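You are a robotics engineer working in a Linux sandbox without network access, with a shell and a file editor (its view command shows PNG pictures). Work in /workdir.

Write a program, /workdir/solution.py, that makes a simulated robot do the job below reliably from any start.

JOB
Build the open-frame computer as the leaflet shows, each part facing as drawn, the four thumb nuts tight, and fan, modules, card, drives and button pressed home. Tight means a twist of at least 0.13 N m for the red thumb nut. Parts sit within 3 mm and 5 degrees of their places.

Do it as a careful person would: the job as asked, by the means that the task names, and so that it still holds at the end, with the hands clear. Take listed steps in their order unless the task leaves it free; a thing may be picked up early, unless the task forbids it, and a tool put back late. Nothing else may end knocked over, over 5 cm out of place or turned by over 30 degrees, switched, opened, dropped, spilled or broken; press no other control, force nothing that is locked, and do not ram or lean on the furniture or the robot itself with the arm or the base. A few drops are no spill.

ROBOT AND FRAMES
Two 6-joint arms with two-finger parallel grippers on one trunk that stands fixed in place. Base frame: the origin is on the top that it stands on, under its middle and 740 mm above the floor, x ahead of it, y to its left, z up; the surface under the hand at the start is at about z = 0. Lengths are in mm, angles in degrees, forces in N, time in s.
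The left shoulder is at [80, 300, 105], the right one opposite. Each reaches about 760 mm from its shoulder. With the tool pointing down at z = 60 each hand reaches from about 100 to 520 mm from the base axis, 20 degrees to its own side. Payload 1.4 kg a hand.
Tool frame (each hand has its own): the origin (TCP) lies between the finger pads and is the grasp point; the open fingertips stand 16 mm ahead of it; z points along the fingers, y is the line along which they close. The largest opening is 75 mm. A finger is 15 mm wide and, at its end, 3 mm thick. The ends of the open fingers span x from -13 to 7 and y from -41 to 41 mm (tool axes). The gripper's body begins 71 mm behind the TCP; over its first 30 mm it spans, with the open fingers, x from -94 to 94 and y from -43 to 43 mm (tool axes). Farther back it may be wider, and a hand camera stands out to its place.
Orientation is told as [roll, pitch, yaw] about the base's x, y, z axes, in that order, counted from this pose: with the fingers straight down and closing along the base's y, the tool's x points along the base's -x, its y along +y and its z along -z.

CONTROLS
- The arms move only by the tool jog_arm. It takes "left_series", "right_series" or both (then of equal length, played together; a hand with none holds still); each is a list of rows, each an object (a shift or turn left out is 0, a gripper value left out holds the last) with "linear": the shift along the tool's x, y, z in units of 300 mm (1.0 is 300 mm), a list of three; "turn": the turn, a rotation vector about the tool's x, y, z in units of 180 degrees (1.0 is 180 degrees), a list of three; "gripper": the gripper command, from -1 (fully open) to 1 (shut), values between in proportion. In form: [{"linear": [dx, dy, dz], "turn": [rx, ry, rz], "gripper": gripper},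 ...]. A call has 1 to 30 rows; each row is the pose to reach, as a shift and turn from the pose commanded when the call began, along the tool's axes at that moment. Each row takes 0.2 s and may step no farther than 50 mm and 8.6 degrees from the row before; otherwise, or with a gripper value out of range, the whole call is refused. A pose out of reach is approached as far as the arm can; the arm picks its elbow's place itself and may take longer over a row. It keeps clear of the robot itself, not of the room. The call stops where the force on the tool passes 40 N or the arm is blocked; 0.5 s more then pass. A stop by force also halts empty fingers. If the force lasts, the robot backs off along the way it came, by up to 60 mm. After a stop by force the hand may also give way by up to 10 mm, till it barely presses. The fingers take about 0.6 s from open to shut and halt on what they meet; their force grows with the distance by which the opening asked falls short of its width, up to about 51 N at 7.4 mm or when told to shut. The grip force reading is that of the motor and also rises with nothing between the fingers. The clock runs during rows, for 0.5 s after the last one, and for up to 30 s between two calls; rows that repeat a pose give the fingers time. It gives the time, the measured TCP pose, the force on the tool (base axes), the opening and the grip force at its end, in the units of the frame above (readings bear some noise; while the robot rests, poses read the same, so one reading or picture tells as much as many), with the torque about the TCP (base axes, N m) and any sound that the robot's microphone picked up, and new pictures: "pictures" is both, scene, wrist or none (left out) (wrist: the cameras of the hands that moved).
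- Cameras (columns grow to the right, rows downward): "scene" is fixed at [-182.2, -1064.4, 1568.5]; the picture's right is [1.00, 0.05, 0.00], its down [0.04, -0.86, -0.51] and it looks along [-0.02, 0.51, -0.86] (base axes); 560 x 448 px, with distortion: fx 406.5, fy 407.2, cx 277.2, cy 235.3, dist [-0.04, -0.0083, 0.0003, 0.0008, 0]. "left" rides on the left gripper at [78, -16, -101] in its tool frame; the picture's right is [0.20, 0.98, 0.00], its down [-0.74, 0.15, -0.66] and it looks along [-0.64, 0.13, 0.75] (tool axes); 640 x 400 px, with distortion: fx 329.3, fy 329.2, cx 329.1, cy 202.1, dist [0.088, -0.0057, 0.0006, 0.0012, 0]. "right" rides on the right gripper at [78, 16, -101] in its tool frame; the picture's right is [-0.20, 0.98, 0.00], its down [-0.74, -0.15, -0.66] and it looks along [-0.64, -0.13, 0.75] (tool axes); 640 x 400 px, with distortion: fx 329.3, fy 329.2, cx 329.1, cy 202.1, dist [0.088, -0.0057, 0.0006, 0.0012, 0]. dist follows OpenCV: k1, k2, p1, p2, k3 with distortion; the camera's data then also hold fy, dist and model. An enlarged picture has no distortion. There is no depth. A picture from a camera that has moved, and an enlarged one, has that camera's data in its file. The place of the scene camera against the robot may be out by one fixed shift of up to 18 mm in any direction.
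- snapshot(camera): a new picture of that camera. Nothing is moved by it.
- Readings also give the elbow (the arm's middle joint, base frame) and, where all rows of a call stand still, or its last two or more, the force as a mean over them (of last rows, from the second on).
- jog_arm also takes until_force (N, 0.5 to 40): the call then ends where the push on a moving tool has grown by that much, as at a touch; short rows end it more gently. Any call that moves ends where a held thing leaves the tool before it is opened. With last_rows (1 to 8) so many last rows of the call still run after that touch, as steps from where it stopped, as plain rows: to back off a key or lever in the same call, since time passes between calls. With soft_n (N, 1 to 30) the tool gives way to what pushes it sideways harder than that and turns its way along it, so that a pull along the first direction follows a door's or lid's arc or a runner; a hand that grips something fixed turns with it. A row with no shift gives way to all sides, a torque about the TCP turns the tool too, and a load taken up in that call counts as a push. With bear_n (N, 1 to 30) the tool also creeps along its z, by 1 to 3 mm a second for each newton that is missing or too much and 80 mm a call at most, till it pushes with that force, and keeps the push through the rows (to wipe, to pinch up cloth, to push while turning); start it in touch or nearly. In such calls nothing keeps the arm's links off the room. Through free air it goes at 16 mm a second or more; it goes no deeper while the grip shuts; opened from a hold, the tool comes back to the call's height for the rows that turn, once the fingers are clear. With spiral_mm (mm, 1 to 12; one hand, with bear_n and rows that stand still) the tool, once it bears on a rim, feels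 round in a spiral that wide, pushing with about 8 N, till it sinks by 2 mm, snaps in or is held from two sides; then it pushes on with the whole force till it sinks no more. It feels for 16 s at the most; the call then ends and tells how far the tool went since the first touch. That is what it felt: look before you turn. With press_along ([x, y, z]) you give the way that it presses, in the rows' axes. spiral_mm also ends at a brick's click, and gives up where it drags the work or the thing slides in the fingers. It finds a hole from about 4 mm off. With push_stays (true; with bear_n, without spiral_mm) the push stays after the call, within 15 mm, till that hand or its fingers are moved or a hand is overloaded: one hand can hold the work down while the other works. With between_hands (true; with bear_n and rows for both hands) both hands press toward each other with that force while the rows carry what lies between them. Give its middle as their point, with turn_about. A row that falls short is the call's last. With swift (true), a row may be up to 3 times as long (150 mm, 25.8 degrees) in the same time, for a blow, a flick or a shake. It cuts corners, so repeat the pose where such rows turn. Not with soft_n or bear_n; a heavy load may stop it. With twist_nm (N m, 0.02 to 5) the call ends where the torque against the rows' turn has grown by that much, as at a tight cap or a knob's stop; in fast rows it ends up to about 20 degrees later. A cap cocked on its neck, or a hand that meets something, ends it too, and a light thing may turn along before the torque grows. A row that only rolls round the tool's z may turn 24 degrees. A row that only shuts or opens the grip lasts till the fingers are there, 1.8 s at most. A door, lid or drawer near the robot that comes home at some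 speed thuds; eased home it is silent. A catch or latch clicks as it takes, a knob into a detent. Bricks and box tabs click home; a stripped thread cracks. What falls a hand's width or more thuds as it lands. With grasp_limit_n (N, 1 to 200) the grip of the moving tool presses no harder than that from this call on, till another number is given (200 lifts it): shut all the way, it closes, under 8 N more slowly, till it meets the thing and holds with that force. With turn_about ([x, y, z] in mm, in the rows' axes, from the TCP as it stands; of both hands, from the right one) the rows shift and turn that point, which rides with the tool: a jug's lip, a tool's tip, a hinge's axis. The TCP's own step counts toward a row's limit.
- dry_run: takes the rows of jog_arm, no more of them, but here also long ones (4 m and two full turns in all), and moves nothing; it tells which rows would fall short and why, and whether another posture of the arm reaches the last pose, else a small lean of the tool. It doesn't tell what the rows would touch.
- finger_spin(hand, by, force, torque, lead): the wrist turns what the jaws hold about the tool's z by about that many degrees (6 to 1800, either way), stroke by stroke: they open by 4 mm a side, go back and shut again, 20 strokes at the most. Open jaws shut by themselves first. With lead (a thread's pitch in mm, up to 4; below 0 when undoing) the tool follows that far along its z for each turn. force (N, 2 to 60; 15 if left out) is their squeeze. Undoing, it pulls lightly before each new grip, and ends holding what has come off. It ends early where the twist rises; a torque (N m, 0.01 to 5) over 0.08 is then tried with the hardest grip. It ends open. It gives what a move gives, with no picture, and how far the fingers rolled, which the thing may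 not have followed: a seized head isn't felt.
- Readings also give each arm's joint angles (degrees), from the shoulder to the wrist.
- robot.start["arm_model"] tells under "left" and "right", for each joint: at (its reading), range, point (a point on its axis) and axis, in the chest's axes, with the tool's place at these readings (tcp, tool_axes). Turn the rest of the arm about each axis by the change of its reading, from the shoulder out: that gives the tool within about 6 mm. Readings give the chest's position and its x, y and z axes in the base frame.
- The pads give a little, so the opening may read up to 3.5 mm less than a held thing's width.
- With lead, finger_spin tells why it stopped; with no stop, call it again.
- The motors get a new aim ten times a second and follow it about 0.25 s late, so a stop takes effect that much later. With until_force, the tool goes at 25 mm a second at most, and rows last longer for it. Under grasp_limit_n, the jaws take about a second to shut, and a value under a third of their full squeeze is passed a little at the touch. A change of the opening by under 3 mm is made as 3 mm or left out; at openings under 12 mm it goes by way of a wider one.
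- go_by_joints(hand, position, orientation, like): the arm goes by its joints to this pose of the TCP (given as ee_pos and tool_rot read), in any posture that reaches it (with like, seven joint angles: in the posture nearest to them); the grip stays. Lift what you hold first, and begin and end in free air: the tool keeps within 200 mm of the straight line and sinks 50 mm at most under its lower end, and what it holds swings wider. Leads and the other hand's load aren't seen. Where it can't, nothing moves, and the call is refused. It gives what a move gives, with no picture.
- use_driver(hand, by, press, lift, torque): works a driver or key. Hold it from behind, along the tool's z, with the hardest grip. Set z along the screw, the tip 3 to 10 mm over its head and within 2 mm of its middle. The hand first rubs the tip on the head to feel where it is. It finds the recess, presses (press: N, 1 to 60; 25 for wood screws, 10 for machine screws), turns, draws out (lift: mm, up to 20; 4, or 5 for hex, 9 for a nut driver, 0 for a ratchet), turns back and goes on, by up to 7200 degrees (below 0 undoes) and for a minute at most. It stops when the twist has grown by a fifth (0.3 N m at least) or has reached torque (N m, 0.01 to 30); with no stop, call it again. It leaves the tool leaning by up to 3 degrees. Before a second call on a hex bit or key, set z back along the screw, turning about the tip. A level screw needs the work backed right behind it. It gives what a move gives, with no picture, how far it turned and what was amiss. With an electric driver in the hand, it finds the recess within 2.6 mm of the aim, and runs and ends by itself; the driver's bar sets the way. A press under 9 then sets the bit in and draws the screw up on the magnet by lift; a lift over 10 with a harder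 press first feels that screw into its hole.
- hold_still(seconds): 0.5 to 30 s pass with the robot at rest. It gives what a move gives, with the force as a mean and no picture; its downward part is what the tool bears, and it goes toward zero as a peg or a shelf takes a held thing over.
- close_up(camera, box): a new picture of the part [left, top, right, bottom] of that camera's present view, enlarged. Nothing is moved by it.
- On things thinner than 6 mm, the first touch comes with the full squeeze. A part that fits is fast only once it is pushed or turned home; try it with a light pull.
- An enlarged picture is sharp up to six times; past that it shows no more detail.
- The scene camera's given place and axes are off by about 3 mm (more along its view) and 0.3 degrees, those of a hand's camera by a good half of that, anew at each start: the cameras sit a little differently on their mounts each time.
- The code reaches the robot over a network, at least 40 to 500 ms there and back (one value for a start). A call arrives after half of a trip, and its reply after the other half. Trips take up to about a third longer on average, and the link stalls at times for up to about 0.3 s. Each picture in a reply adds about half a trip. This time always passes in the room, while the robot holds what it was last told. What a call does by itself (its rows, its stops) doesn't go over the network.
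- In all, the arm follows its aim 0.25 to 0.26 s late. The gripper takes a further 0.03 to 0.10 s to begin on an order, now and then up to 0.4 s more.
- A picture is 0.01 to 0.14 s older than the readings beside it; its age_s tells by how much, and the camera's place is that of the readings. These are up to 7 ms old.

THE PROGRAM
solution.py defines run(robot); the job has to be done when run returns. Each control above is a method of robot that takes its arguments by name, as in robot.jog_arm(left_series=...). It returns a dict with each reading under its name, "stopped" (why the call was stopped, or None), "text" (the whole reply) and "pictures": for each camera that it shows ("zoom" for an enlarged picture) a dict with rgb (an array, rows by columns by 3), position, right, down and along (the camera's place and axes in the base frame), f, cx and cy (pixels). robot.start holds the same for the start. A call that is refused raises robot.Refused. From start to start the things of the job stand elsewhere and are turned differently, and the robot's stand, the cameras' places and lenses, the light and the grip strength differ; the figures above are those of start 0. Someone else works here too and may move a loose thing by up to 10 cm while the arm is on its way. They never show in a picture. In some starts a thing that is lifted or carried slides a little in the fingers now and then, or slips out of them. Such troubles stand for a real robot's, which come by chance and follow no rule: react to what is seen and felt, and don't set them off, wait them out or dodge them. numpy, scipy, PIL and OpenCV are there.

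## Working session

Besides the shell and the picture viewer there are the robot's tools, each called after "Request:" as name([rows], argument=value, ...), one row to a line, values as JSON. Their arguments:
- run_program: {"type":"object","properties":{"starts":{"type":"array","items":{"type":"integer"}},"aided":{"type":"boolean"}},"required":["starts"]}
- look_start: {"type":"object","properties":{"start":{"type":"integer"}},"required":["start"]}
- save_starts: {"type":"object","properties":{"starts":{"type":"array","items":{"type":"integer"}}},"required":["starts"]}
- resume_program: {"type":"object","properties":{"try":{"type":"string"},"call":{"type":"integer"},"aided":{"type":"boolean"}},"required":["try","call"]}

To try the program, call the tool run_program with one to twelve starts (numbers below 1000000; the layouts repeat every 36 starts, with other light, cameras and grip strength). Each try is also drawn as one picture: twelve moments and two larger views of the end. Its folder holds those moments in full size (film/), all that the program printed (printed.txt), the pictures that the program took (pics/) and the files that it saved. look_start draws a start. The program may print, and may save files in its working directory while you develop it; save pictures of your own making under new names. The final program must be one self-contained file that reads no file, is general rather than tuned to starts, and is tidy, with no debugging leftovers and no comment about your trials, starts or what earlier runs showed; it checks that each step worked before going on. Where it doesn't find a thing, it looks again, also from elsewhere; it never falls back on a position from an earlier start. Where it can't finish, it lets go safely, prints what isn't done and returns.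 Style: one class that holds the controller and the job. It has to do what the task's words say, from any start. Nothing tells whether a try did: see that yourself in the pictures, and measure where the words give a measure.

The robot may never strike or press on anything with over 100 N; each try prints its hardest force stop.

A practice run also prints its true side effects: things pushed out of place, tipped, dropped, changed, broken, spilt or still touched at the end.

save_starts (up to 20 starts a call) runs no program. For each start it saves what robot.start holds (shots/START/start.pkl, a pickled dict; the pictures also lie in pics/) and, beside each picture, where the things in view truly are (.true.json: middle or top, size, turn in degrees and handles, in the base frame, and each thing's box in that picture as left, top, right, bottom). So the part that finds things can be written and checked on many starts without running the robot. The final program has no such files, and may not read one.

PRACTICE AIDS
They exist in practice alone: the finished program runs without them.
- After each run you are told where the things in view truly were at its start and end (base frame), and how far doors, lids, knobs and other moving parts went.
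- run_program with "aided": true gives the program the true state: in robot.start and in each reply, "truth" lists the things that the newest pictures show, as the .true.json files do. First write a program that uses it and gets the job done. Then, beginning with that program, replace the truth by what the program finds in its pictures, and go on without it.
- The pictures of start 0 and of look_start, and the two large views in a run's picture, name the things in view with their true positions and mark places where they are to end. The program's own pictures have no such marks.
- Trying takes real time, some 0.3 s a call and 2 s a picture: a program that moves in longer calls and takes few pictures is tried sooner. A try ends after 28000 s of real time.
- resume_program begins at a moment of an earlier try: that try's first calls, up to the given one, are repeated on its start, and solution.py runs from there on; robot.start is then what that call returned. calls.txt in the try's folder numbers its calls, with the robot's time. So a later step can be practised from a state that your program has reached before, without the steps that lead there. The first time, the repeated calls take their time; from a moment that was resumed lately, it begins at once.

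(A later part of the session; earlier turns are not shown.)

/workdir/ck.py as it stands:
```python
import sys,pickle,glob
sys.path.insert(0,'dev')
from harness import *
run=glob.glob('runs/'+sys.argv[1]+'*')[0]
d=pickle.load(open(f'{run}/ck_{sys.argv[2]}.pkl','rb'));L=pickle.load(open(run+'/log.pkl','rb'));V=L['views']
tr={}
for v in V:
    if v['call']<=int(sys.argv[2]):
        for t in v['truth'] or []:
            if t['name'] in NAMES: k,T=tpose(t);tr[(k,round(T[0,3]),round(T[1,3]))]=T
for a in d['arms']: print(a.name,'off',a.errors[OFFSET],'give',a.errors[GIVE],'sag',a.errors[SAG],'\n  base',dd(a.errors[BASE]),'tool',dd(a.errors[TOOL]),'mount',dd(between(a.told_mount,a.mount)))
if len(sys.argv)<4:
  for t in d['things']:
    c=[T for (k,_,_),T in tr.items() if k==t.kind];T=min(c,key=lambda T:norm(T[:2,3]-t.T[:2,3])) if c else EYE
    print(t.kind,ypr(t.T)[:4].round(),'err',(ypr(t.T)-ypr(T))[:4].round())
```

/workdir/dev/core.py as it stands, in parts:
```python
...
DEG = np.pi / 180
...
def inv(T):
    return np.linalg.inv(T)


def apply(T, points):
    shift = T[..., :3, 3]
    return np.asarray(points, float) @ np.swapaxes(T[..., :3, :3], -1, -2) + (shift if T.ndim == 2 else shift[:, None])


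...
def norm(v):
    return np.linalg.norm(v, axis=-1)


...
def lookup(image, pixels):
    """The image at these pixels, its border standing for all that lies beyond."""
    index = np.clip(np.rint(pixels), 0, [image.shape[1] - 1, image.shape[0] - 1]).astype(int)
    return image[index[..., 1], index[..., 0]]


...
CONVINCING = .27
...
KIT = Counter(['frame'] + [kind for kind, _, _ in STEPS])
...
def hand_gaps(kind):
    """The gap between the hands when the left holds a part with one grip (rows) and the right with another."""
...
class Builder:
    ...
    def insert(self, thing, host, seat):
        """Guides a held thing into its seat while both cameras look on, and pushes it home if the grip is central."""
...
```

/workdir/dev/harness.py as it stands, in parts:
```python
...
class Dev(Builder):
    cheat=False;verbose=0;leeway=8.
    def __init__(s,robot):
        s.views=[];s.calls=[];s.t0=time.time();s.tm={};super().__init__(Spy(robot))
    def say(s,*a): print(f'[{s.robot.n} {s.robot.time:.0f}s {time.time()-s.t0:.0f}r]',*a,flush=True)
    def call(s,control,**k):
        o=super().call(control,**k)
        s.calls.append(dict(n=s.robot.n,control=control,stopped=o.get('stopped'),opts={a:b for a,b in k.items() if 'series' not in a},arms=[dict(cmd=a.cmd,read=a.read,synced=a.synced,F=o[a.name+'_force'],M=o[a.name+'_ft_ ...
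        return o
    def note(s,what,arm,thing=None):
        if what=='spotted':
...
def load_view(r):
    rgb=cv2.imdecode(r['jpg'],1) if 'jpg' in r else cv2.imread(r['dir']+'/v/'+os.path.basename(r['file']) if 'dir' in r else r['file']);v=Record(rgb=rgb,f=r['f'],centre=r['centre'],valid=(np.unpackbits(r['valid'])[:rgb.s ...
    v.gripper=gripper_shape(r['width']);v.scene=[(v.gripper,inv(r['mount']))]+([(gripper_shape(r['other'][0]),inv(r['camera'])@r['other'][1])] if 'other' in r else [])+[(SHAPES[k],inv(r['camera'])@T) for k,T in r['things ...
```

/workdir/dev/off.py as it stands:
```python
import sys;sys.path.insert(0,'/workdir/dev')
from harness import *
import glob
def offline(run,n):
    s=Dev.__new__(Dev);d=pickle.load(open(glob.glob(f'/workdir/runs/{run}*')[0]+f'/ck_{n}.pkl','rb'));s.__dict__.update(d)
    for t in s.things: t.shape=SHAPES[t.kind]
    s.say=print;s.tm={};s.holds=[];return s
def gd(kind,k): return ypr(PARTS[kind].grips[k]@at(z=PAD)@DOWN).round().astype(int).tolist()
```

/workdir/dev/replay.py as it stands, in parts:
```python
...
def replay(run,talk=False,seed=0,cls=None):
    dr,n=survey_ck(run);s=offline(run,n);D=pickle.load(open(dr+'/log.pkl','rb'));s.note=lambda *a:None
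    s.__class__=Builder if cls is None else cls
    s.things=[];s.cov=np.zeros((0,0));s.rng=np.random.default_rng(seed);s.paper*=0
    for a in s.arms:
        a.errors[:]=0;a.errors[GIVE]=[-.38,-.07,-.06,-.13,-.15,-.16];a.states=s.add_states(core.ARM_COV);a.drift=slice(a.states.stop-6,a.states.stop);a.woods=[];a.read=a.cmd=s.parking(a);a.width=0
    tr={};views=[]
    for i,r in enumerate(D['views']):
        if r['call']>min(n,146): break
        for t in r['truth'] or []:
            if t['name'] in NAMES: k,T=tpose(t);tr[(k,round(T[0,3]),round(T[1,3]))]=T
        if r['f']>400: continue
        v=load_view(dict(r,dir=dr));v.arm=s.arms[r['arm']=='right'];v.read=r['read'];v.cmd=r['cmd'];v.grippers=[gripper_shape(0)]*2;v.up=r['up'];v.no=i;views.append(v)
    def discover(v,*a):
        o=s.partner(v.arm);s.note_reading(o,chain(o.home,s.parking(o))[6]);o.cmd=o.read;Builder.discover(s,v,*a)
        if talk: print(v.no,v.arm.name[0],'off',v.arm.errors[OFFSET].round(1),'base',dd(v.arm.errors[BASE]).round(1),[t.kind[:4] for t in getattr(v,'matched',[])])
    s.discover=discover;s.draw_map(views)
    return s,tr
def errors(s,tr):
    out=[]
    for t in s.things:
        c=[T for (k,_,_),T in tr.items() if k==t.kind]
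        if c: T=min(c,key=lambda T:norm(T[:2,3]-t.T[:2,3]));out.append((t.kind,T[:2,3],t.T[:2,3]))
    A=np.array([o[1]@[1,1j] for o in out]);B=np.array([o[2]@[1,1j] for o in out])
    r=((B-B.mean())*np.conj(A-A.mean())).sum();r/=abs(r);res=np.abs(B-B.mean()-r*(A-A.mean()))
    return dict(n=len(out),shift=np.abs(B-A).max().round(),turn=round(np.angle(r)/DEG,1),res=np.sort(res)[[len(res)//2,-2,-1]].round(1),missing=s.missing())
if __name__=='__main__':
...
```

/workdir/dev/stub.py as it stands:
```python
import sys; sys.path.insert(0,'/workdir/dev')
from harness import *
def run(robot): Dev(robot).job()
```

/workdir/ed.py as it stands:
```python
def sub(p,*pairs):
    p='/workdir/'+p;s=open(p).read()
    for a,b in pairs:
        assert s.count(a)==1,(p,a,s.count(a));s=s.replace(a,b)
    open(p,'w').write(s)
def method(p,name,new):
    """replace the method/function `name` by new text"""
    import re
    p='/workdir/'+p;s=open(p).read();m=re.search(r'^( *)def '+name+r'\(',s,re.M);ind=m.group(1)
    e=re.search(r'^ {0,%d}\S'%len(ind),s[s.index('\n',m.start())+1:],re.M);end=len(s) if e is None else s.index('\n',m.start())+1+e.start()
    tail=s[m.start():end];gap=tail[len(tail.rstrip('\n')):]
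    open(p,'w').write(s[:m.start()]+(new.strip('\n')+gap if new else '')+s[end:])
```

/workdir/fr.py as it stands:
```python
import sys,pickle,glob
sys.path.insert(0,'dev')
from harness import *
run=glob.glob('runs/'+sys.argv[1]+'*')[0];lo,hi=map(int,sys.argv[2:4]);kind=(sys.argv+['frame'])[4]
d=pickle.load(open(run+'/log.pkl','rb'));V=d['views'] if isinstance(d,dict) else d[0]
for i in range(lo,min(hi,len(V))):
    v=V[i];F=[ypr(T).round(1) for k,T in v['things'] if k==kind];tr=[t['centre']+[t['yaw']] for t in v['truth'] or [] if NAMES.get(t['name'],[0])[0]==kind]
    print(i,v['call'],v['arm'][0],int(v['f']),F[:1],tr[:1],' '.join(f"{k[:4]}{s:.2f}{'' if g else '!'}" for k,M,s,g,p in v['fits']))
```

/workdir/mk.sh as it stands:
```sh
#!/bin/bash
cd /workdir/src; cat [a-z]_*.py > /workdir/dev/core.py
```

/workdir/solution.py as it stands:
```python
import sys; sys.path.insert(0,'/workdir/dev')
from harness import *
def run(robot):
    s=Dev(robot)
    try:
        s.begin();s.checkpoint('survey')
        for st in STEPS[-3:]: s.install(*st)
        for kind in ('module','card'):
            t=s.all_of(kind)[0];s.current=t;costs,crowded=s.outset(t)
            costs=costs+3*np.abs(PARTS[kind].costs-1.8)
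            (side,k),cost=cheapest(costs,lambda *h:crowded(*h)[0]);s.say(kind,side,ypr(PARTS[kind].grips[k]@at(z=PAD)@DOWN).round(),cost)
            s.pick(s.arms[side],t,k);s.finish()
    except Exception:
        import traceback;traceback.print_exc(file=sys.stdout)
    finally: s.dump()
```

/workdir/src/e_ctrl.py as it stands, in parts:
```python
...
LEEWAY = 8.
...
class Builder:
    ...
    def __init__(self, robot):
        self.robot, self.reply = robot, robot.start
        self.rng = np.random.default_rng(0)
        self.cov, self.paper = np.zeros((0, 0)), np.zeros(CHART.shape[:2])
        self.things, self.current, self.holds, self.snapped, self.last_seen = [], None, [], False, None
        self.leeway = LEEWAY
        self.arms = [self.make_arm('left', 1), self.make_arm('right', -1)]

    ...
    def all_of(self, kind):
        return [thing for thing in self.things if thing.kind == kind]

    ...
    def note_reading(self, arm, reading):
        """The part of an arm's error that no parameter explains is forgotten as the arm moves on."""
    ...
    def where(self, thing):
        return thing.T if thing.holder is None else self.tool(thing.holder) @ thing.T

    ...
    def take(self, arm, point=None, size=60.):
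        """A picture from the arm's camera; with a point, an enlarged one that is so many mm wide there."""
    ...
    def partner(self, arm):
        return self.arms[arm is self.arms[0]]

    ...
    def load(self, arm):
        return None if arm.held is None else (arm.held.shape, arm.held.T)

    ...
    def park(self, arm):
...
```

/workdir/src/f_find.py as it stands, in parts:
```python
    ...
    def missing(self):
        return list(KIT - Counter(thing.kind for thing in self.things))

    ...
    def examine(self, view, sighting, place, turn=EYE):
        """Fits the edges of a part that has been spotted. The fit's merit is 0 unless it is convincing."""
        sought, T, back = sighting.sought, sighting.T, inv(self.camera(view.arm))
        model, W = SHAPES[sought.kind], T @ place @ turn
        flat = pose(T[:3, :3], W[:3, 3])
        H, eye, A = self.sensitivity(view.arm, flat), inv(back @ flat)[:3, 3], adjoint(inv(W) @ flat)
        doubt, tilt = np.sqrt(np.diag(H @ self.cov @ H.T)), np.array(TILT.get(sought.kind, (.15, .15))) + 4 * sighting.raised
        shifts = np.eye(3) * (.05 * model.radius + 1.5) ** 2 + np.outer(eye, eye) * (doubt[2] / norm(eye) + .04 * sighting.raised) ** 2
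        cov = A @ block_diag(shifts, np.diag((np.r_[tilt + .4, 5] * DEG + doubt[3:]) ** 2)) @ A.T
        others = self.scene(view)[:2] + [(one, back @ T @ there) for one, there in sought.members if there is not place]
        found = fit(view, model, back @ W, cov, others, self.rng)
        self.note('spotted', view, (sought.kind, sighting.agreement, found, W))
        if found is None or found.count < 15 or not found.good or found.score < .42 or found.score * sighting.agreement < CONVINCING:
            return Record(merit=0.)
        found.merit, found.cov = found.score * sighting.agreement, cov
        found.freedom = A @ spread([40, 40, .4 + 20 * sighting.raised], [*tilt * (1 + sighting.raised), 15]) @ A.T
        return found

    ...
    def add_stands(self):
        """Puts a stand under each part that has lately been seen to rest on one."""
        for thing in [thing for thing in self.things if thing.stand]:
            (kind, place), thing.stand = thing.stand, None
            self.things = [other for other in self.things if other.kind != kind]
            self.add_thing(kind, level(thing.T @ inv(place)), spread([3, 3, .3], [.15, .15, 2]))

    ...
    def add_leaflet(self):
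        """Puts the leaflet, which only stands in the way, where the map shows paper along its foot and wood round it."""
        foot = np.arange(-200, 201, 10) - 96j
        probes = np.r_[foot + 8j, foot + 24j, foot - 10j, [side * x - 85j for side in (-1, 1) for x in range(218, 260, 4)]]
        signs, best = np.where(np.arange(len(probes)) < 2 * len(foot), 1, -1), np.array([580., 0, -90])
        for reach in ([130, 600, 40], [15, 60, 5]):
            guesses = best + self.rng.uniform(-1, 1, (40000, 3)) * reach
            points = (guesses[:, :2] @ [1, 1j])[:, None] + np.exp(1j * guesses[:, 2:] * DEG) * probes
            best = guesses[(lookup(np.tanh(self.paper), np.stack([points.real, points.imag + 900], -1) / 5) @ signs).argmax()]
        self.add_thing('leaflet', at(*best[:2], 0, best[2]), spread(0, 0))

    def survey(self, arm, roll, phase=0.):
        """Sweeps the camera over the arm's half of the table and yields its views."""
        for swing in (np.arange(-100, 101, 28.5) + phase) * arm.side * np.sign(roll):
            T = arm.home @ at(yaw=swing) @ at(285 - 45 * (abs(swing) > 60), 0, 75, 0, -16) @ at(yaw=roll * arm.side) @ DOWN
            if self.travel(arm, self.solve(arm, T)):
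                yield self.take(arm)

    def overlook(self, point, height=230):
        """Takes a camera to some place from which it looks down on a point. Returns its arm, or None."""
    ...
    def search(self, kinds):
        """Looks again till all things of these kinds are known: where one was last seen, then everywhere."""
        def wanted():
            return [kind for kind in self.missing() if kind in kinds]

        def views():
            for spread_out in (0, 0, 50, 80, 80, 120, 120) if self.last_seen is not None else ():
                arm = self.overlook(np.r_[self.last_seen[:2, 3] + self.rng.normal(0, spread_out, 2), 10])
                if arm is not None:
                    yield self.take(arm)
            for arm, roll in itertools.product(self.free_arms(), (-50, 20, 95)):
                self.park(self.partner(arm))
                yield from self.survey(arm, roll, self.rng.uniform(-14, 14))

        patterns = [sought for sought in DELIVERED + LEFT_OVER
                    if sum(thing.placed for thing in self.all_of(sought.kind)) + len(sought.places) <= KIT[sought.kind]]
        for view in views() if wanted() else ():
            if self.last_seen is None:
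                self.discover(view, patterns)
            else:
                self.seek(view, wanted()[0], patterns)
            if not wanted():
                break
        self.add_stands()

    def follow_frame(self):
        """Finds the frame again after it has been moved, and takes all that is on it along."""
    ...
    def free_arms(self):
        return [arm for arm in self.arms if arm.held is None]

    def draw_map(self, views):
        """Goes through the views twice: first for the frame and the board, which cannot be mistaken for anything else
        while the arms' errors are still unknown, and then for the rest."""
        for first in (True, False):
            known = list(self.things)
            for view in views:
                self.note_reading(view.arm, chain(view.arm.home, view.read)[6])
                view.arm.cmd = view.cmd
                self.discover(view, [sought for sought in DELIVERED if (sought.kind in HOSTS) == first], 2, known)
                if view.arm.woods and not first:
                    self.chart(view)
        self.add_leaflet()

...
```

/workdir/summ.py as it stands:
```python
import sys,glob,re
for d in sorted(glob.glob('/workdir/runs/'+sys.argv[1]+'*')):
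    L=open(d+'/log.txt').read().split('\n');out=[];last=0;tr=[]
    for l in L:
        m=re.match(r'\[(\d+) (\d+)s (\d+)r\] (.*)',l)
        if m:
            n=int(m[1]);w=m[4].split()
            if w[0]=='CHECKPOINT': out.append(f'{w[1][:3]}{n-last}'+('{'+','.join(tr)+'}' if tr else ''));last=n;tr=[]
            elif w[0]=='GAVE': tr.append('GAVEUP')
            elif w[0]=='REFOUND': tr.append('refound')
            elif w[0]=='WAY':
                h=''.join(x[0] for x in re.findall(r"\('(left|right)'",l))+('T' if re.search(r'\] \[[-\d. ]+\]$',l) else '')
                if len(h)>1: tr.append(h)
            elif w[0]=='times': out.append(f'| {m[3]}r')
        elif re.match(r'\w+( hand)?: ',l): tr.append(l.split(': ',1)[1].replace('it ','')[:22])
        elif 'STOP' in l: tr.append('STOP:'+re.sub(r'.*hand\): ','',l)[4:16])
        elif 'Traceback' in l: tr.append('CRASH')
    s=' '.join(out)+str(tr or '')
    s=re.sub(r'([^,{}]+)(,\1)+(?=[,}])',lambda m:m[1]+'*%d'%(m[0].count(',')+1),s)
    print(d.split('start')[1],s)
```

```bash
cd /workdir; for r in 048_start87 048_start83 048_start88 048_start76 048_start75 045_start92; do echo == $r; awk '/WAY chip/{p=1} /settled chip/{p=0} p' runs/$r/log.txt | cut -c1-150 | head -24; done
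```

```text
== 048_start87
[1228 2300s 1831r] WAY chip [285. -29. -90.] 1.5 [('left', 15, [0, 0, 9, 90, -5, 0])] 
[1238 2313s 1837r]     poised [ 0.4  0.6 -0.9 -0.2  0.   0. ] w 47.9 v274
[1239 2315s 1837r]     fingers 32.9 -> 32.7 F [0.7, -2.0, 0.2] z 18.4
[1241 2318s 1838r]     fingers 28.5 -> 31.2 F [-2.6, 1.2, 3.0] z 17.3
[1242 2319s 1839r]     shut [ 0.2  0.6 -1.9 -0.2  0.2  0. ] w 30.8 v274
== 048_start83
[754 1419s 1213r] WAY chip [432.   1. -65.] 1.8 [('left', 2, [0, 0, 9, 0, -15, 0])] 
[771 1446s 1223r]     poised [ 1.5 -0.7  0.7  0.7  0.4 -0.8] w 47.9 v200
[772 1447s 1224r]     fingers 32.9 -> 32.9 F [-1.8, 2.2, -0.8] z 17.2
[774 1450s 1225r]     fingers 28.5 -> 31.0 F [-3.3, 1.8, 3.2] z 17.2
[775 1451s 1226r]     shut [ 1.2 -0.2 -1.5  0.6  0.3 -0.9] w 30.6 v200
== 048_start88
[720 1394s 1198r] WAY chip [290. -11. -65.] 1.4 [('left', 38, [0, 0, 8, -90, 0, 0])] 
[733 1418s 1208r]     poised [ 0.1  0.2 -0.2  0.   0.5  0.1] w 47.8 v185
[734 1419s 1208r]     fingers 32.9 -> 33.0 F [0.3, -0.9, 0.2] z 17.7
[736 1422s 1209r]     fingers 28.5 -> 30.9 F [-2.1, 3.3, 3.3] z 17.0
[737 1424s 1210r]     shut [ 0.1  0.4 -1.5  0.1  0.5  0.1] w 30.7 v185
== 048_start76
[722 1455s 1180r] WAY chip [ 204. -113.  -93.] 1.6 [('left', 3, [0, 0, 9, 0, -10, 0])] 
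[733 1473s 1190r]     poised [ 0.8  0.5  0.5  0.1 -0.  -0.3] w 47.8 v187
[734 1475s 1190r]     fingers 32.9 -> 32.9 F [0.6, -0.4, 0.5] z 17.4
[736 1478s 1191r]     fingers 28.5 -> 31.1 F [-1.5, 5.6, 2.5] z 16.4
[737 1479s 1192r]     shut [ 1.1 -0.6 -0.8  0.1  0.2 -0.4] w 30.8 v187
== 048_start75
[733 1228s 1090r] WAY chip [ 284. -100.  -91.] 2.0 [('left', 2, [0, 0, 9, 0, -15, 0])] 
[747 1249s 1099r]     poised [ 0.7  0.4 -1.2  0.8 -0.4 -0.5] w 48.0 v187
[748 1250s 1100r]     fingers 32.9 -> 33.0 F [0.4, -1.4, -0.2] z 18.9
[750 1252s 1101r]     fingers 28.5 -> 30.9 F [-1.3, 2.4, 1.9] z 16.8
[751 1253s 1101r]     shut [ 1.4  0.4 -1.2  0.8 -0.1 -0.4] w 30.7 v187
== 045_start92
[713 1213s 1076r] WAY chip [445.  24. -63.] 1.8 [('left', 2, [0, 0, 9, 0, -15, 0])] 
[727 1233s 1084r]     poised [ 0.7 -0.1  1.4  0.7 -0.1 -0.1] w 47.9 v192
[728 1234s 1084r]     fingers 32.9 -> 34.1 F [-0.3, 0.0, -0.2] z 16.5
[730 1237s 1085r]     fingers 28.5 -> 33.6 F [-2.5, 2.6, 2.4] z 16.8
[731 1238s 1086r]     shut [ 0.1 -0.7 -0.8  0.6 -0.1  0.1] w 33.4 v192
chip: the fingers missed it
[735 1245s 1088r] WAY chip [445.  24. -63.] 3.2 [('left', 13, [0, 0, 9, 90, -15, 0])] 
[745 1258s 1095r]     poised [ 0.5  0.5 -1.3 -0.2 -0.   0.7] w 48.4 v196
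[746 1260s 1095r]     fingers 32.9 -> 33.4 F [-1.2, 0.6, 0.5] z 18.3
[748 1262s 1096r]     fingers 28.5 -> 31.1 F [-3.5, 3.2, 2.0] z 17.1
[749 1263s 1097r]     shut [ 1.1  0.7 -1.9 -0.3  0.1  0.6] w 30.7 v196
  STOP 754 jog_arm stopped in row 8 (left hand): the held thing left the tool; the commanded pose is now the measured one
  KEY 754 heard thud
chip: it slipped out of the fingers
[765 1285s 1110r] WAY chip [456. -46. 163.] 5.8 [('left', 41, [0, 0, 9, -90, 15, 0])] 
[778 1308s 1121r]     poised [-0.3  0.6  0.5 -0.3 -0.3 -0.6] w 47.6 v204
[779 1309s 1122r]     fingers 32.9 -> 32.6 F [0.8, -0.9, 0.8] z 3.0
[781 1312s 1123r]     fingers 28.5 -> 31.1 F [-7.5, 4.2, 2.3] z 2.1
[782 1313s 1123r]     shut [ 0.4  1.1 -0.4 -0.4 -0.1 -0.5] w 30.7 v204
```

```bash
cd /workdir && cp dev/stub.py solution.py && python final.py | tail -5
```

```text
unused: []
undefined: []
2241 lines; 15 over 130; 89 over 120; max 145
```

Request:
run_program(starts=[79,81,82,84,85,86], aided=true)

```text
start 79: the simulator could not run this start; take another

start 81: the program did not end by itself; ended at 210 s after 148 calls; force stops 0; side effects: none; picture: runs/050_start81/film.png
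truly, at the start (base frame, mm): open frame middle [311.0, -62.0, 23.0], turned -92.0 degrees; green motherboard middle [299.0, 255.0, 36.0], turned -91.0 degrees; white spacer middle [412.0, -362.0, 8.0], turned 95.0 degrees; white spacer middle [485.0, -377.0, 8.0], turned 161.0 degrees; cpu chip middle [335.0, -283.0, 16.0], turned -91.0 degrees; heat sink middle [382.0, -461.0, 18.0], turned 173.0 degrees; red thumb nut middle [440.0, -300.0, 10.0], turned -112.0 degrees; heat sink fan middle [469.0, 439.0, 8.0], turned 143.0 degrees; ram module middle [447.0, 265.0, 21.0], turned -105.0 degrees; ram module middle [483.0, 255.0, 21.0], turned -105.0 degrees; graphics card middle [276.0, -576.0, 42.0], turned -117.0 degrees; solid-state drive middle [343.0, 448.0, 54.0], turned -78.0 degrees; solid-state drive middle [334.0, 487.0, 54.0], turned -78.0 degrees; module stand middle [465.0, 260.0, 5.0], turned -105.0 degrees; chip stand middle [335.0, -283.0, 7.0], turned -91.0 degrees; drive stand middle [338.0, 468.0, 11.0], turned -78.0 degrees
truly, at the end (base frame, mm): open frame middle [311.0, -62.0, 23.0], turned -92.0 degrees; green motherboard middle [299.0, 255.0, 36.0], turned -91.0 degrees; white spacer middle [412.0, -362.0, 8.0], turned 95.0 degrees; white spacer middle [485.0, -377.0, 8.0], turned 161.0 degrees; heat sink middle [382.0, -461.0, 18.0], turned 173.0 degrees; red thumb nut middle [440.0, -300.0, 10.0], turned -112.0 degrees; heat sink fan middle [469.0, 439.0, 8.0], turned 143.0 degrees; ram module middle [447.0, 265.0, 21.0], turned -105.0 degrees; ram module middle [483.0, 255.0, 21.0], turned -105.0 degrees; graphics card middle [276.0, -576.0, 42.0], turned -117.0 degrees; solid-state drive middle [343.0, 448.0, 54.0], turned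 -78.0 degrees; solid-state drive middle [334.0, 487.0, 54.0], turned -78.0 degrees; drive stand middle [338.0, 468.0, 11.0], turned -78.0 degrees; card stand middle [278.0, -579.0, 8.0], turned -117.0 degrees; module stand middle [465.0, 260.0, 5.0], turned -105.0 degrees

start 82: the simulator could not run this start; take another

start 84: the simulator could not run this start; take another

start 85: the simulator could not run this start; take another

start 86: the program did not end by itself; ended at 203 s after 148 calls; force stops 0; side effects: none; picture: runs/050_start86/film.png
truly, at the start (base frame, mm): open frame middle [300.0, -124.0, 23.0], turned -16.0 degrees; green motherboard middle [280.0, 140.0, 36.0], turned -92.0 degrees; white spacer middle [519.0, -491.0, 8.0], turned 45.0 degrees; white spacer middle [371.0, -367.0, 8.0], turned 149.0 degrees; heat sink middle [379.0, -505.0, 18.0], turned -70.0 degrees; red thumb nut middle [456.0, -297.0, 10.0], turned 120.0 degrees; red thumb nut middle [438.0, -368.0, 10.0], turned 68.0 degrees; ram module middle [518.0, 127.0, 21.0], turned -57.0 degrees; ram module middle [549.0, 148.0, 21.0], turned -57.0 degrees; graphics card middle [311.0, -639.0, 42.0], turned -90.0 degrees; solid-state drive middle [363.0, 315.0, 54.0], turned -115.0 degrees; solid-state drive middle [380.0, 351.0, 54.0], turned -115.0 degrees; drive stand middle [371.0, 333.0, 11.0], turned -115.0 degrees; chip stand middle [300.0, -371.0, 7.0], turned -96.0 degrees; computer leaflet middle [625.0, -222.0, 133.0], turned -90.0 degrees; module stand middle [533.0, 138.0, 5.0], turned -57.0 degrees
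truly, at the end (base frame, mm): open frame middle [300.0, -124.0, 23.0], turned -16.0 degrees; green motherboard middle [280.0, 140.0, 36.0], turned -92.0 degrees; white spacer middle [519.0, -491.0, 8.0], turned 45.0 degrees; heat sink middle [379.0, -505.0, 18.0], turned -70.0 degrees; red thumb nut middle [456.0, -297.0, 10.0], turned 120.0 degrees; red thumb nut middle [438.0, -368.0, 10.0], turned 68.0 degrees; ram module middle [518.0, 127.0, 21.0], turned -57.0 degrees; ram module middle [549.0, 148.0, 21.0], turned -57.0 degrees; graphics card middle [311.0, -639.0, 42.0], turned -90.0 degrees; solid-state drive middle [363.0, 315.0, 54.0], turned -115.0 degrees; solid-state drive middle [380.0, 351.0, 54.0], turned -115.0 degrees; chip stand middle [300.0, -371.0, 7.0], turned -96.0 degrees; card stand middle [314.0, -640.0, 8.0], turned -90.0 degrees; drive stand middle [371.0, 333.0, 11.0], turned -115.0 degrees
```

```bash
cd /workdir; python summ.py 050 | cut -c1-420
```

```text
79 
81 
82 
84 
85 
86 
```

```bash
cd /workdir && ls runs | grep 050; tail -3 runs/050_start81/printed.txt runs/050_start81/log.txt | cut -c1-200; free -m; cat /sys/fs/cgroup/memory.events /sys/fs/cgroup/memory.max /sys/fs/cgroup/memory.peak 2>/dev/null; dmesg 2>/dev/null | tail -5; ps aux --sort=-rss | head -5 | cut -c1-160; grep -n "def make_view" -A16 src/c_vision.py; grep -n "def colour_maps" -A12 src/c_wspot.py; grep -n "view\.[a-z_]* *=" src/*.py | cut -c1-140
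```

```text
050_start79
050_start81
050_start82
050_start84
050_start85
050_start86
               total        used        free      shared  buff/cache   available
Mem:            3984         416        3378          13         462        3568
Swap:              0           0           0
USER       PID %CPU %MEM    VSZ   RSS TTY      STAT START   TIME COMMAND
root         1  1.0  0.3  68036 15364 ?        S<Ll Dec26   8:42 /process_api --firecracker-init --addr 0.0.0.0:2024 --max-ws-buffer-size 32768 --block-local-co
agent    19765  0.0  0.1   7112  4236 ?        R    06:37   0:00 ps aux --sort=-rss
agent      446  0.0  0.0   6120  3616 ?        Ss   Dec26   0:02 bash /dev/fd/3
12:def make_view(picture):
13-    """The picture without lens distortion."""
14-    rgb, f, centre = picture['rgb'], picture['f'], np.array([picture['cx'], picture['cy']])
15-    valid = np.ones(rgb.shape[:2], bool)
16-    if 'dist' in picture:
17-        height, width = valid.shape
18-        old = np.array([[f, 0, centre[0]], [0, picture['fy'], centre[1]], [0, 0, 1]])
19-        f, centre = f * 1.125, centre * 1.125 - [20, 6]
20-        new = np.array([[f, 0, centre[0]], [0, f, centre[1]], [0, 0, 1]])
21-        x, y = cv2.initUndistortRectifyMap(old, np.array(picture['dist']), None, new, (width + 40, height + 38), cv2.CV_32FC1)
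22-        valid = (x > 0) & (y > 0) & (x < width - 1) & (y < height - 1)
23-        rgb = cv2.remap(rgb, x, y, cv2.INTER_CUBIC, borderMode=cv2.BORDER_REPLICATE)
24-    valid[:3] = valid[-3:] = valid[:, :3] = valid[:, -3:] = False
25-    return Record(rgb=rgb, f=f, centre=centre, valid=valid, blurred={})
26-
27-
28-def project(view, X):
57:def colour_maps(tones):
58-    """For each colour and pixel, how well the two agree, from 0 to 1. The last map is for all that things may lie on."""
59-    table = np.array(list(TONES.values()), np.float32)
60-    maps = [1 / (1 + (((tones - row[:3]) ** 2 @ row[3:] ** -2) / 6) ** 2) for row in table]
61-    return np.array(maps + [np.max([maps[list(TONES).index(ground)] for ground in ('wood', 'plate', 'pcb', 'grey')], 0)])
62-
63-
64-def likeness(view, sought, M, raised):
65-    """For poses of a pattern in the camera frame: the share of it that lies in view, and how well its colours agree there."""
66-    eyes = -np.einsum('nij,ni->nj', M[:, :3, :3], M[:, :3, 3]) - sought.middle
67-    rows, M = portraits(sought)[(eyes @ OUTLOOKS.T).argmax(1)], M.astype(np.float32)
68-    X, colours = rows[..., :3] @ M[:, :3, :3].transpose(0, 2, 1) + M[:, None, :3, 3], rows[..., 3].astype(int)
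69-    u, v = (np.clip(X[..., axis] * (float(view.f) / np.maximum(X[..., 2], 1)) + float(view.centre[axis] + .5), 0,
src/e_ctrl.py:176:        view.arm, view.read, view.cmd, view.up = arm, arm.read, arm.cmd, self.camera(arm)[2, :3]
src/e_ctrl.py:177:        view.grippers = [gripper_shape(each.width) for each in self.arms]
src/f_find.py:17:        view.open = view.valid & ~hands
src/f_find.py:18:        view.unexplained = view.open & table
src/f_find.py:24:            view.maps = colour_maps(tones - np.median(arm.woods[-1:] * (len(arm.woods) // 2) + arm.woods, 0))
src/f_find.py:81:        view.matched = []
src/f_find.py:111:        camera, view.matched = self.camera(view.arm), self.all_of(kind)
src/f_find.py:123:            view.matched = self.all_of(kind)tail: option used in invalid context -- 3
```

```bash
cd /workdir && python - <<'E'
from ed import *
sub('src/f_find.py',("""            for view in views:
                self.note_reading(view.arm""","""            for view in (Record(**dict(vars(kept), blurred={})) for kept in views):
                self.note_reading(view.arm"""))
E
./mk.sh; cat >> dev/replay.py <<'E'
    import resource;print('peak MB',resource.getrusage(resource.RUSAGE_SELF).ru_maxrss//1024)
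E
(python dev/replay.py 048_start87 048_start83 > /tmp/r1.txt 2>&1 &); python dev/replay.py 048_start88 048_start76; sleep 15; cat /tmp/r1.txt
```

```text
048_start88 {'n': 20, 'shift': 14.0, 'turn': 0.6, 'res': [1.7, 3.9, 4.1], 'missing': []} 120
048_start76 {'n': 20, 'shift': 8.0, 'turn': 0.0, 'res': [1.7, 2.7, 3.1], 'missing': []} 118
peak MB 577
048_start87 {'n': 19, 'shift': 14.0, 'turn': -0.3, 'res': [1.4, 3.4, 4.1], 'missing': ['fan']} 128
048_start83 {'n': 20, 'shift': 18.0, 'turn': 0.6, 'res': [1.9, 3.6, 4.1], 'missing': []} 111
peak MB 574
```

```bash
cd /workdir && grep -n "def on_table" -A8 src/*.py | cut -c1-170; cat > /tmp/t.py <<'E'
import sys;sys.path.insert(0,'/workdir/dev')
from harness import *
V=pickle.load(open('runs/048_start87/log.pkl','rb'))['views']
for i,r in enumerate(V):
    if r['f']<400 and (r['call']<334 or 1720<r['call']<1845):
        X=apply(inv(r['camera']),(215,784,8));u=X[:2]/X[2]*r['f']+r['centre']
        if X[2]>0 and 0<u[0]<680 and 0<u[1]<438: print(i,r['call'],r['arm'],u.round(),norm(X).round(),[(round(a,2),round(s,2),p.tolist()) for k,a,s,p in r.get('spots',[]) if k=='fan'])
E
python /tmp/t.py | cut -c1-200
```

```text
src/c_wspot.py:80:def on_table(points):
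src/c_wspot.py-81-    return (points[..., 0] > -20) & (points[..., 0] < 700) & (np.abs(points[..., 1]) < 860)
src/c_wspot.py-82-
src/c_wspot.py-83-
src/c_wspot.py-84-def spot(view, camera, sought, rng, raised=False):
src/c_wspot.py-85-    """Sightings, best first: poses at which a pattern would give the colours of the view. It rests on the table or,
src/c_wspot.py-86-    if raised, at any height and slant on other things."""
src/c_wspot.py-87-    radius, back, marks = sought.radius, inv(camera), portraits(sought).reshape(-1, 4)
src/c_wspot.py-88-    marks = marks[marks[:, 3] == sought.key, :3]
2 18 left [410. 264.] 486.0 [(0.73, 0.4, [222.0, 779.0]), (0.72, 0.4, [222.0, 780.0])]
3 22 left [570.  96.] 420.0 [(0.66, 0.36, [211.0, 777.0]), (0.61, 0.36, [212.0, 777.0])]
13 64 left [359. 367.] 578.0 [(0.6, 0.15, [379.0, 493.0]), (0.53, 0.06, [662.0, 514.0])]
14 68 left [238. 250.] 461.0 [(0.62, 0.28, [221.0, 780.0]), (0.62, 0.38, [219.0, 780.0])]
15 72 left [92.  7.] 407.0 [(0.58, 0.1, [179.0, 661.0]), (0.57, 0.23, [180.0, 665.0])]
22 104 right [238. 380.] 1018.0 [(0.56, 0.1, [2.0, 48.0]), (0.56, 0.08, [7.0, 20.0])]
23 108 right [  8. 246.] 967.0 [(0.68, 0.11, [15.0, 28.0]), (0.66, 0.1, [12.0, 24.0])]
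32 150 left [281. 264.] 483.0 [(0.57, 0.22, [336.0, 586.0]), (0.55, 0.27, [395.0, 597.0])]
33 154 left [474. 188.] 439.0 [(0.59, 0.18, [265.0, 471.0]), (0.57, 0.18, [266.0, 470.0])]
43 196 left [619. 244.] 504.0 [(0.58, 0.17, [374.0, 857.0]), (0.57, 0.09, [378.0, 859.0])]
44 200 left [391. 220.] 430.0 [(0.58, 0.12, [336.0, 564.0]), (0.56, 0.14, [257.0, 554.0])]
45 204 left [159. 146.] 434.0 [(0.48, 0.2, [196.0, 777.0]), (0.47, 0.08, [362.0, 860.0])]
50 225 left [398. 432.] 663.0 [(0.47, 0.13, [523.0, 430.0]), (0.45, 0.15, [438.0, 256.0])]
51 229 left [271. 337.] 544.0 [(0.63, 0.33, [61.0, 373.0]), (0.61, 0.3, [61.0, 375.0])]
52 233 left [184. 176.] 430.0 [(0.7, 0.41, [220.0, 783.0]), (0.65, 0.3, [221.0, 781.0])]
60 269 right [443. 379.] 1017.0 [(0.64, 0.21, [306.0, 68.0]), (0.64, 0.17, [289.0, -25.0])]
61 273 right [225. 329.] 991.0 [(0.66, 0.15, [307.0, 117.0]), (0.65, 0.1, [304.0, 123.0])]
62 279 right [512. 323.] 982.0 [(0.7, 0.24, [289.0, -28.0]), (0.7, 0.15, [305.0, 112.0])]
387 1760 left [357. 236.] 459.0 [(0.63, 0.17, [347.0, 485.0]), (0.62, 0.18, [218.0, 647.0]), (0.61, 0.11, [348.0, 494.0]), (0.72, 0.24, [305.0, 554.0]), (0.72, 0.3, [293.0, 548.0]), (0.72, 0.24, [319.
388 1764 left [555.  98.] 395.0 [(0.58, 0.22, [323.0, 585.0]), (0.57, 0.07, [656.0, 324.0]), (0.56, 0.12, [194.0, 640.0]), (0.71, 0.17, [657.0, 321.0]), (0.67, 0.29, [169.0, 628.0]), (0.66, 0.25, [332
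397 1802 left [627. 245.] 506.0 [(0.62, 0.16, [343.0, 486.0]), (0.59, 0.18, [212.0, 653.0]), (0.59, 0.15, [218.0, 657.0]), (0.73, 0.54, [220.0, 630.0]), (0.71, 0.19, [508.0, 334.0]), (0.71, 0.15, [541
398 1806 left [400. 219.] 432.0 [(0.61, 0.1, [239.0, 661.0]), (0.6, 0.23, [218.0, 681.0]), (0.58, 0.09, [204.0, 564.0]), (0.72, 0.3, [332.0, 549.0]), (0.71, 0.33, [326.0, 544.0]), (0.69, 0.27, [215.0,
399 1810 left [169. 150.] 436.0 [(0.6, 0.16, [241.0, 651.0]), (0.59, 0.11, [238.0, 650.0]), (0.57, 0.12, [212.0, 648.0]), (0.67, 0.23, [219.0, 619.0]), (0.66, 0.27, [174.0, 613.0]), (0.65, 0.16, [238.
405 1835 left [319. 377.] 590.0 [(0.68, 0.29, [216.0, 655.0]), (0.62, 0.24, [350.0, 492.0]), (0.61, 0.25, [217.0, 657.0]), (0.71, 0.31, [214.0, 646.0]), (0.71, 0.22, [355.0, 468.0]), (0.71, 0.14, [354
406 1839 left [217. 251.] 473.0 [(0.77, 0.56, [214.0, 787.0]), (0.72, 0.55, [215.0, 786.0]), (0.71, 0.55, [216.0, 784.0]), (0.72, 0.34, [220.0, 769.0]), (0.7, 0.56, [214.0, 785.0]), (0.69, 0.56, [218.
407 1843 left [515. 146.] 225.0 []
```

```bash
cd /workdir && cat > /tmp/t.py <<'E'
import sys;sys.path.insert(0,'/workdir/dev')
from harness import *
V=pickle.load(open('runs/048_start87/log.pkl','rb'))['views'];out=[]
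for i in (2,3,14,44,52,406):
    r=V[i];v=load_view(dict(r,dir='runs/048_start87'));X=apply(inv(r['camera']),(215,784,8));u=(X[:2]/X[2]*r['f']+r['centre']).astype(int)
    im=np.pad(v.rgb,((60,60),(60,60),(0,0)))[u[1]:u[1]+120,u[0]:u[0]+120,::-1];out.append(cv2.resize(im,None,fx=2,fy=2,interpolation=cv2.INTER_CUBIC))
cv2.imwrite('/tmp/m.png',np.hstack(out))
E
python /tmp/t.py; sed -n 84,128p src/c_wspot.py | cut -c1-180; grep -n "CONVINCING =" src/*.py
```

```text
def spot(view, camera, sought, rng, raised=False):
    """Sightings, best first: poses at which a pattern would give the colours of the view. It rests on the table or,
    if raised, at any height and slant on other things."""
    radius, back, marks = sought.radius, inv(camera), portraits(sought).reshape(-1, 4)
    marks = marks[marks[:, 3] == sought.key, :3]
    _, blobs, stats, _ = cv2.connectedComponentsWithStats((view.unexplained & (view.maps[sought.key] > .5)).astype(np.uint8))
    v, u = np.nonzero((blobs > 0) & (stats[blobs, 4] > 5))
    if not len(u):
        return []
    chance = stats[blobs[v, u], 4] ** (-.3 if radius > 100 else -.7)
    k = rng.choice(len(u), min(4000 if radius > 25 else 1200, 400 + 4 * len(u)), p=chance / chance.sum())
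    sight, marks = rays(view, np.c_[u[k], v[k]]) @ camera[:3, :3].T, marks[rng.integers(len(marks), size=len(k))]
    yaws, heights = rng.uniform(0, 2 * np.pi, len(k)), raised * rng.uniform(5, 45, len(k))
    hits = camera[:3, 3] + sight * (marks[:, 2:] + heights[:, None] - camera[2, 3]) / sight[:, 2:]
    centres = hits[:, :2] @ [1, 1j] - marks[:, :2] @ [1, 1j] * np.exp(1j * yaws)

    def poses(guesses):
        T = np.tile(EYE, (len(guesses), 1, 1))
        T[:, :3, :3], T[:, :3, 3] = Rotation.from_euler('xyz', guesses[:, 3:]).as_matrix(), guesses[:, :3]
        return T

    def merit(guesses):
        share, agreement = likeness(view, sought, back @ poses(guesses), raised)
        likely = on_table(guesses[:, :2]) & (guesses[:, 2] > -3) & (guesses[:, 2] < 75) & (norm(guesses[:, 3:5]) < .7)
        return agreement * np.minimum(share / (.45 if radius > 100 else .7), 1) * likely

    guesses, best = np.c_[centres.real, centres.imag, heights, 0 * yaws, 0 * yaws, yaws], []
    merits = merit(guesses)
    while len(best) < 12 and merits.max() > .2:
        best.append(guesses[merits.argmax()])
        alike = (radius < 25) | (np.cos(guesses[:, 5] - best[-1][5]) > .8)
        merits[alike & (norm(guesses[:, :2] - best[-1][:2]) < .4 * radius + 4)] = 0
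    if not best:
        return []
    best, slant = np.array(best), raised * (radius > 25)
    for scale in np.geomspace(.14, .012, 20 if raised else 9):
        steps = rng.normal(0, scale, (len(best), 30, 6)) * (np.arange(30) > 0)[:, None]
        trials = best[:, None] + steps * [radius, radius, 0, slant, slant, 1.3]
        trials[..., :3] += .7 * raised * steps[..., 2:3] * (trials[..., :3] - camera[:3, 3])
        merits = merit(trials.reshape(-1, 6)).reshape(-1, 30)
        best = trials[np.arange(len(best)), merits.argmax(1)]
    return sorted((Record(sought=sought, T=T, agreement=agreement, raised=raised)
                   for agreement, T in zip(merits.max(1), poses(best))), key=lambda sighting: -sighting.agreement)


src/c_wspot.py:13:CONVINCING = .27
```

View /tmp/m.png

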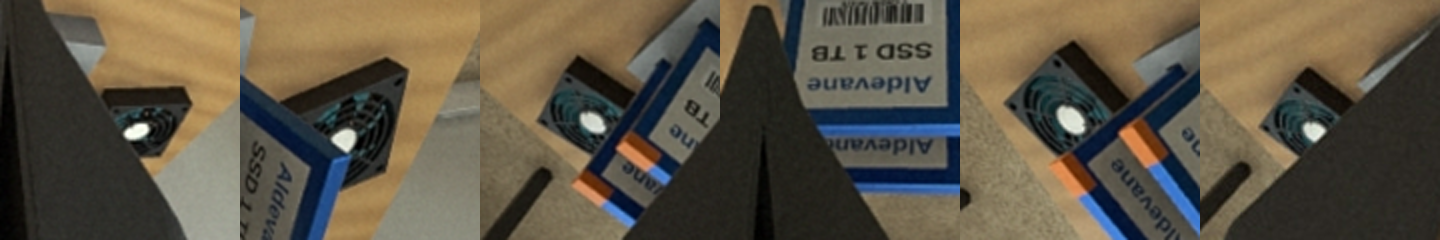

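```bash
cd /workdir && python - <<'E'
from ed import *
sub('src/e_ctrl.py',("        self.leeway = LEEWAY\n","        self.hints, self.leeway = [], LEEWAY\n"))
sub('src/f_find.py',
("""        if found is None or found.count < 15 or not found.good or found.score < .42 or found.score * sighting.agreement < CONVINCING:
            return Record(merit=0.)
        found.merit, found.cov = found.score * sighting.agreement, cov
""","""        merit = 0 if found is None or found.count < 15 else found.score * sighting.agreement
        if merit < CONVINCING or not found.good or found.score < .42:
            self.hints += [Record(kind=sought.kind, merit=merit, point=W[:3, 3])] * bool(merit > .7 * CONVINCING)
            return Record(merit=0.)
        found.merit, found.cov = merit, cov
"""),
('''        """Looks again till all things of these kinds are known: where one was last seen, then everywhere."""
''','''        """Looks again till all things of these kinds are known: where one was last seen, where something like one has
        shown, and everywhere."""
'''),
('''        def views():
            for spread_out in (0, 0, 50, 80, 80, 120, 120) if self.last_seen is not None else ():
                arm = self.overlook(np.r_[self.last_seen[:2, 3] + self.rng.normal(0, spread_out, 2), 10])
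                if arm is not None:
                    yield self.take(arm)
            for arm, roll in itertools.product(self.free_arms(), (-50, 20, 95)):
                self.park(self.partner(arm))
                yield from self.survey(arm, roll, self.rng.uniform(-14, 14))
''','''        def glance(point):
            arm = self.overlook(point)
            return [] if arm is None else [self.take(arm)]

        def hinted():
            for _ in range(3):
                hints = [hint for hint in self.hints if hint.kind in wanted()
                         and all(norm(self.where(thing)[:3, 3] - hint.point) > 25 for thing in self.all_of(hint.kind))]
                if hints:
                    point = max(hints, key=lambda hint: hint.merit).point
                    yield from glance(point)
                    self.hints = [hint for hint in self.hints if norm(hint.point - point) > 40]

        def views():
            for spread_out in (0, 0, 50, 80, 80, 120, 120) if self.last_seen is not None else ():
                yield from glance(np.r_[self.last_seen[:2, 3] + self.rng.normal(0, spread_out, 2), 10])
            yield from hinted()
            for arm, roll in itertools.product(self.free_arms(), (-50, 20, 95)):
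                self.park(self.partner(arm))
                yield from self.survey(arm, roll, self.rng.uniform(-14, 14))
            yield from hinted()
'''),
('''        self.add_stands()

    def follow_frame''','''        self.hints = []
        self.add_stands()

    def follow_frame'''),
('''        for reach in ([130, 600, 40], [15, 60, 5]):
            guesses = best + self.rng.uniform(-1, 1, (40000, 3)) * reach
            points = (guesses[:, :2] @ [1, 1j])[:, None] + np.exp(1j * guesses[:, 2:] * DEG) * probes
            best = guesses[(lookup(np.tanh(self.paper), np.stack([points.real, points.imag + 900], -1) / 5) @ signs).argmax()]
''','''
        def fittest(guesses):
            points = (guesses[:, :2] @ [1, 1j])[:, None] + np.exp(1j * guesses[:, 2:] * DEG) * probes
            return guesses[(lookup(np.tanh(self.paper), np.stack([points.real, points.imag + 900], -1) / 5) @ signs).argmax()]

        for reach in ([130, 600, 40], [15, 60, 5]):
            best = fittest(np.array([fittest(best + self.rng.uniform(-1, 1, (2000, 3)) * reach) for _ in range(20)]))
'''))
s=open('dev/harness.py').read().replace("leeway=8.\n","leeway=8.;hints=[]\n");open('dev/harness.py','w').write(s)
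s=open('dev/replay.py').read().replace("s.things=[];","s.things=[];s.hints=[];").replace("missing=s.missing())","missing=s.missing(),hints=[(h.kind,round(h.merit,2),h.point[:2].round().tolist()) for h in sorted(s.hints,key=lambda h:-h.merit) if h.kind in s.missing()][:6])");open('dev/replay.py','w').write(s)
E
./mk.sh; cat > /tmp/t.py <<'E'
import sys;sys.path.insert(0,'/workdir/dev')
from replay import *
import resource
mb=lambda:resource.getrusage(resource.RUSAGE_SELF).ru_maxrss//1024
print('import',mb())
s,tr=replay('048_start87');print(errors(s,tr),mb())
# exercise search with stubbed motion
pts=[];s.overlook=lambda p,h=230:pts.append(np.round(p).tolist());s.park=lambda a:None;s.survey=lambda *a:iter(());s.search(KIT);print(pts)
for k in ('module','card','drive'): hand_gaps(k);print(k,mb())
E
python /tmp/t.py
```

```text
import 87
{'n': 19, 'shift': np.float64(14.0), 'turn': np.float64(-0.3), 'res': array([1.4, 3.4, 4.1]), 'missing': ['fan'], 'hints': [('fan', np.float64(0.24), [215.0, 783.0]), ('fan', np.float64(0.24), [218.0, 781.0]), ('fan', np.float64(0.24), [222.0, 781.0]), ('fan', np.float64(0.23), [218.0, 783.0]), ('fan', np.float64(0.22), [282.0, -36.0]), ('fan', np.float64(0.21), [278.0, -44.0])]} 237
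[[215.0, 783.0, 0.0], [282.0, -36.0, 0.0]]
module 237
card 237
drive 237
```

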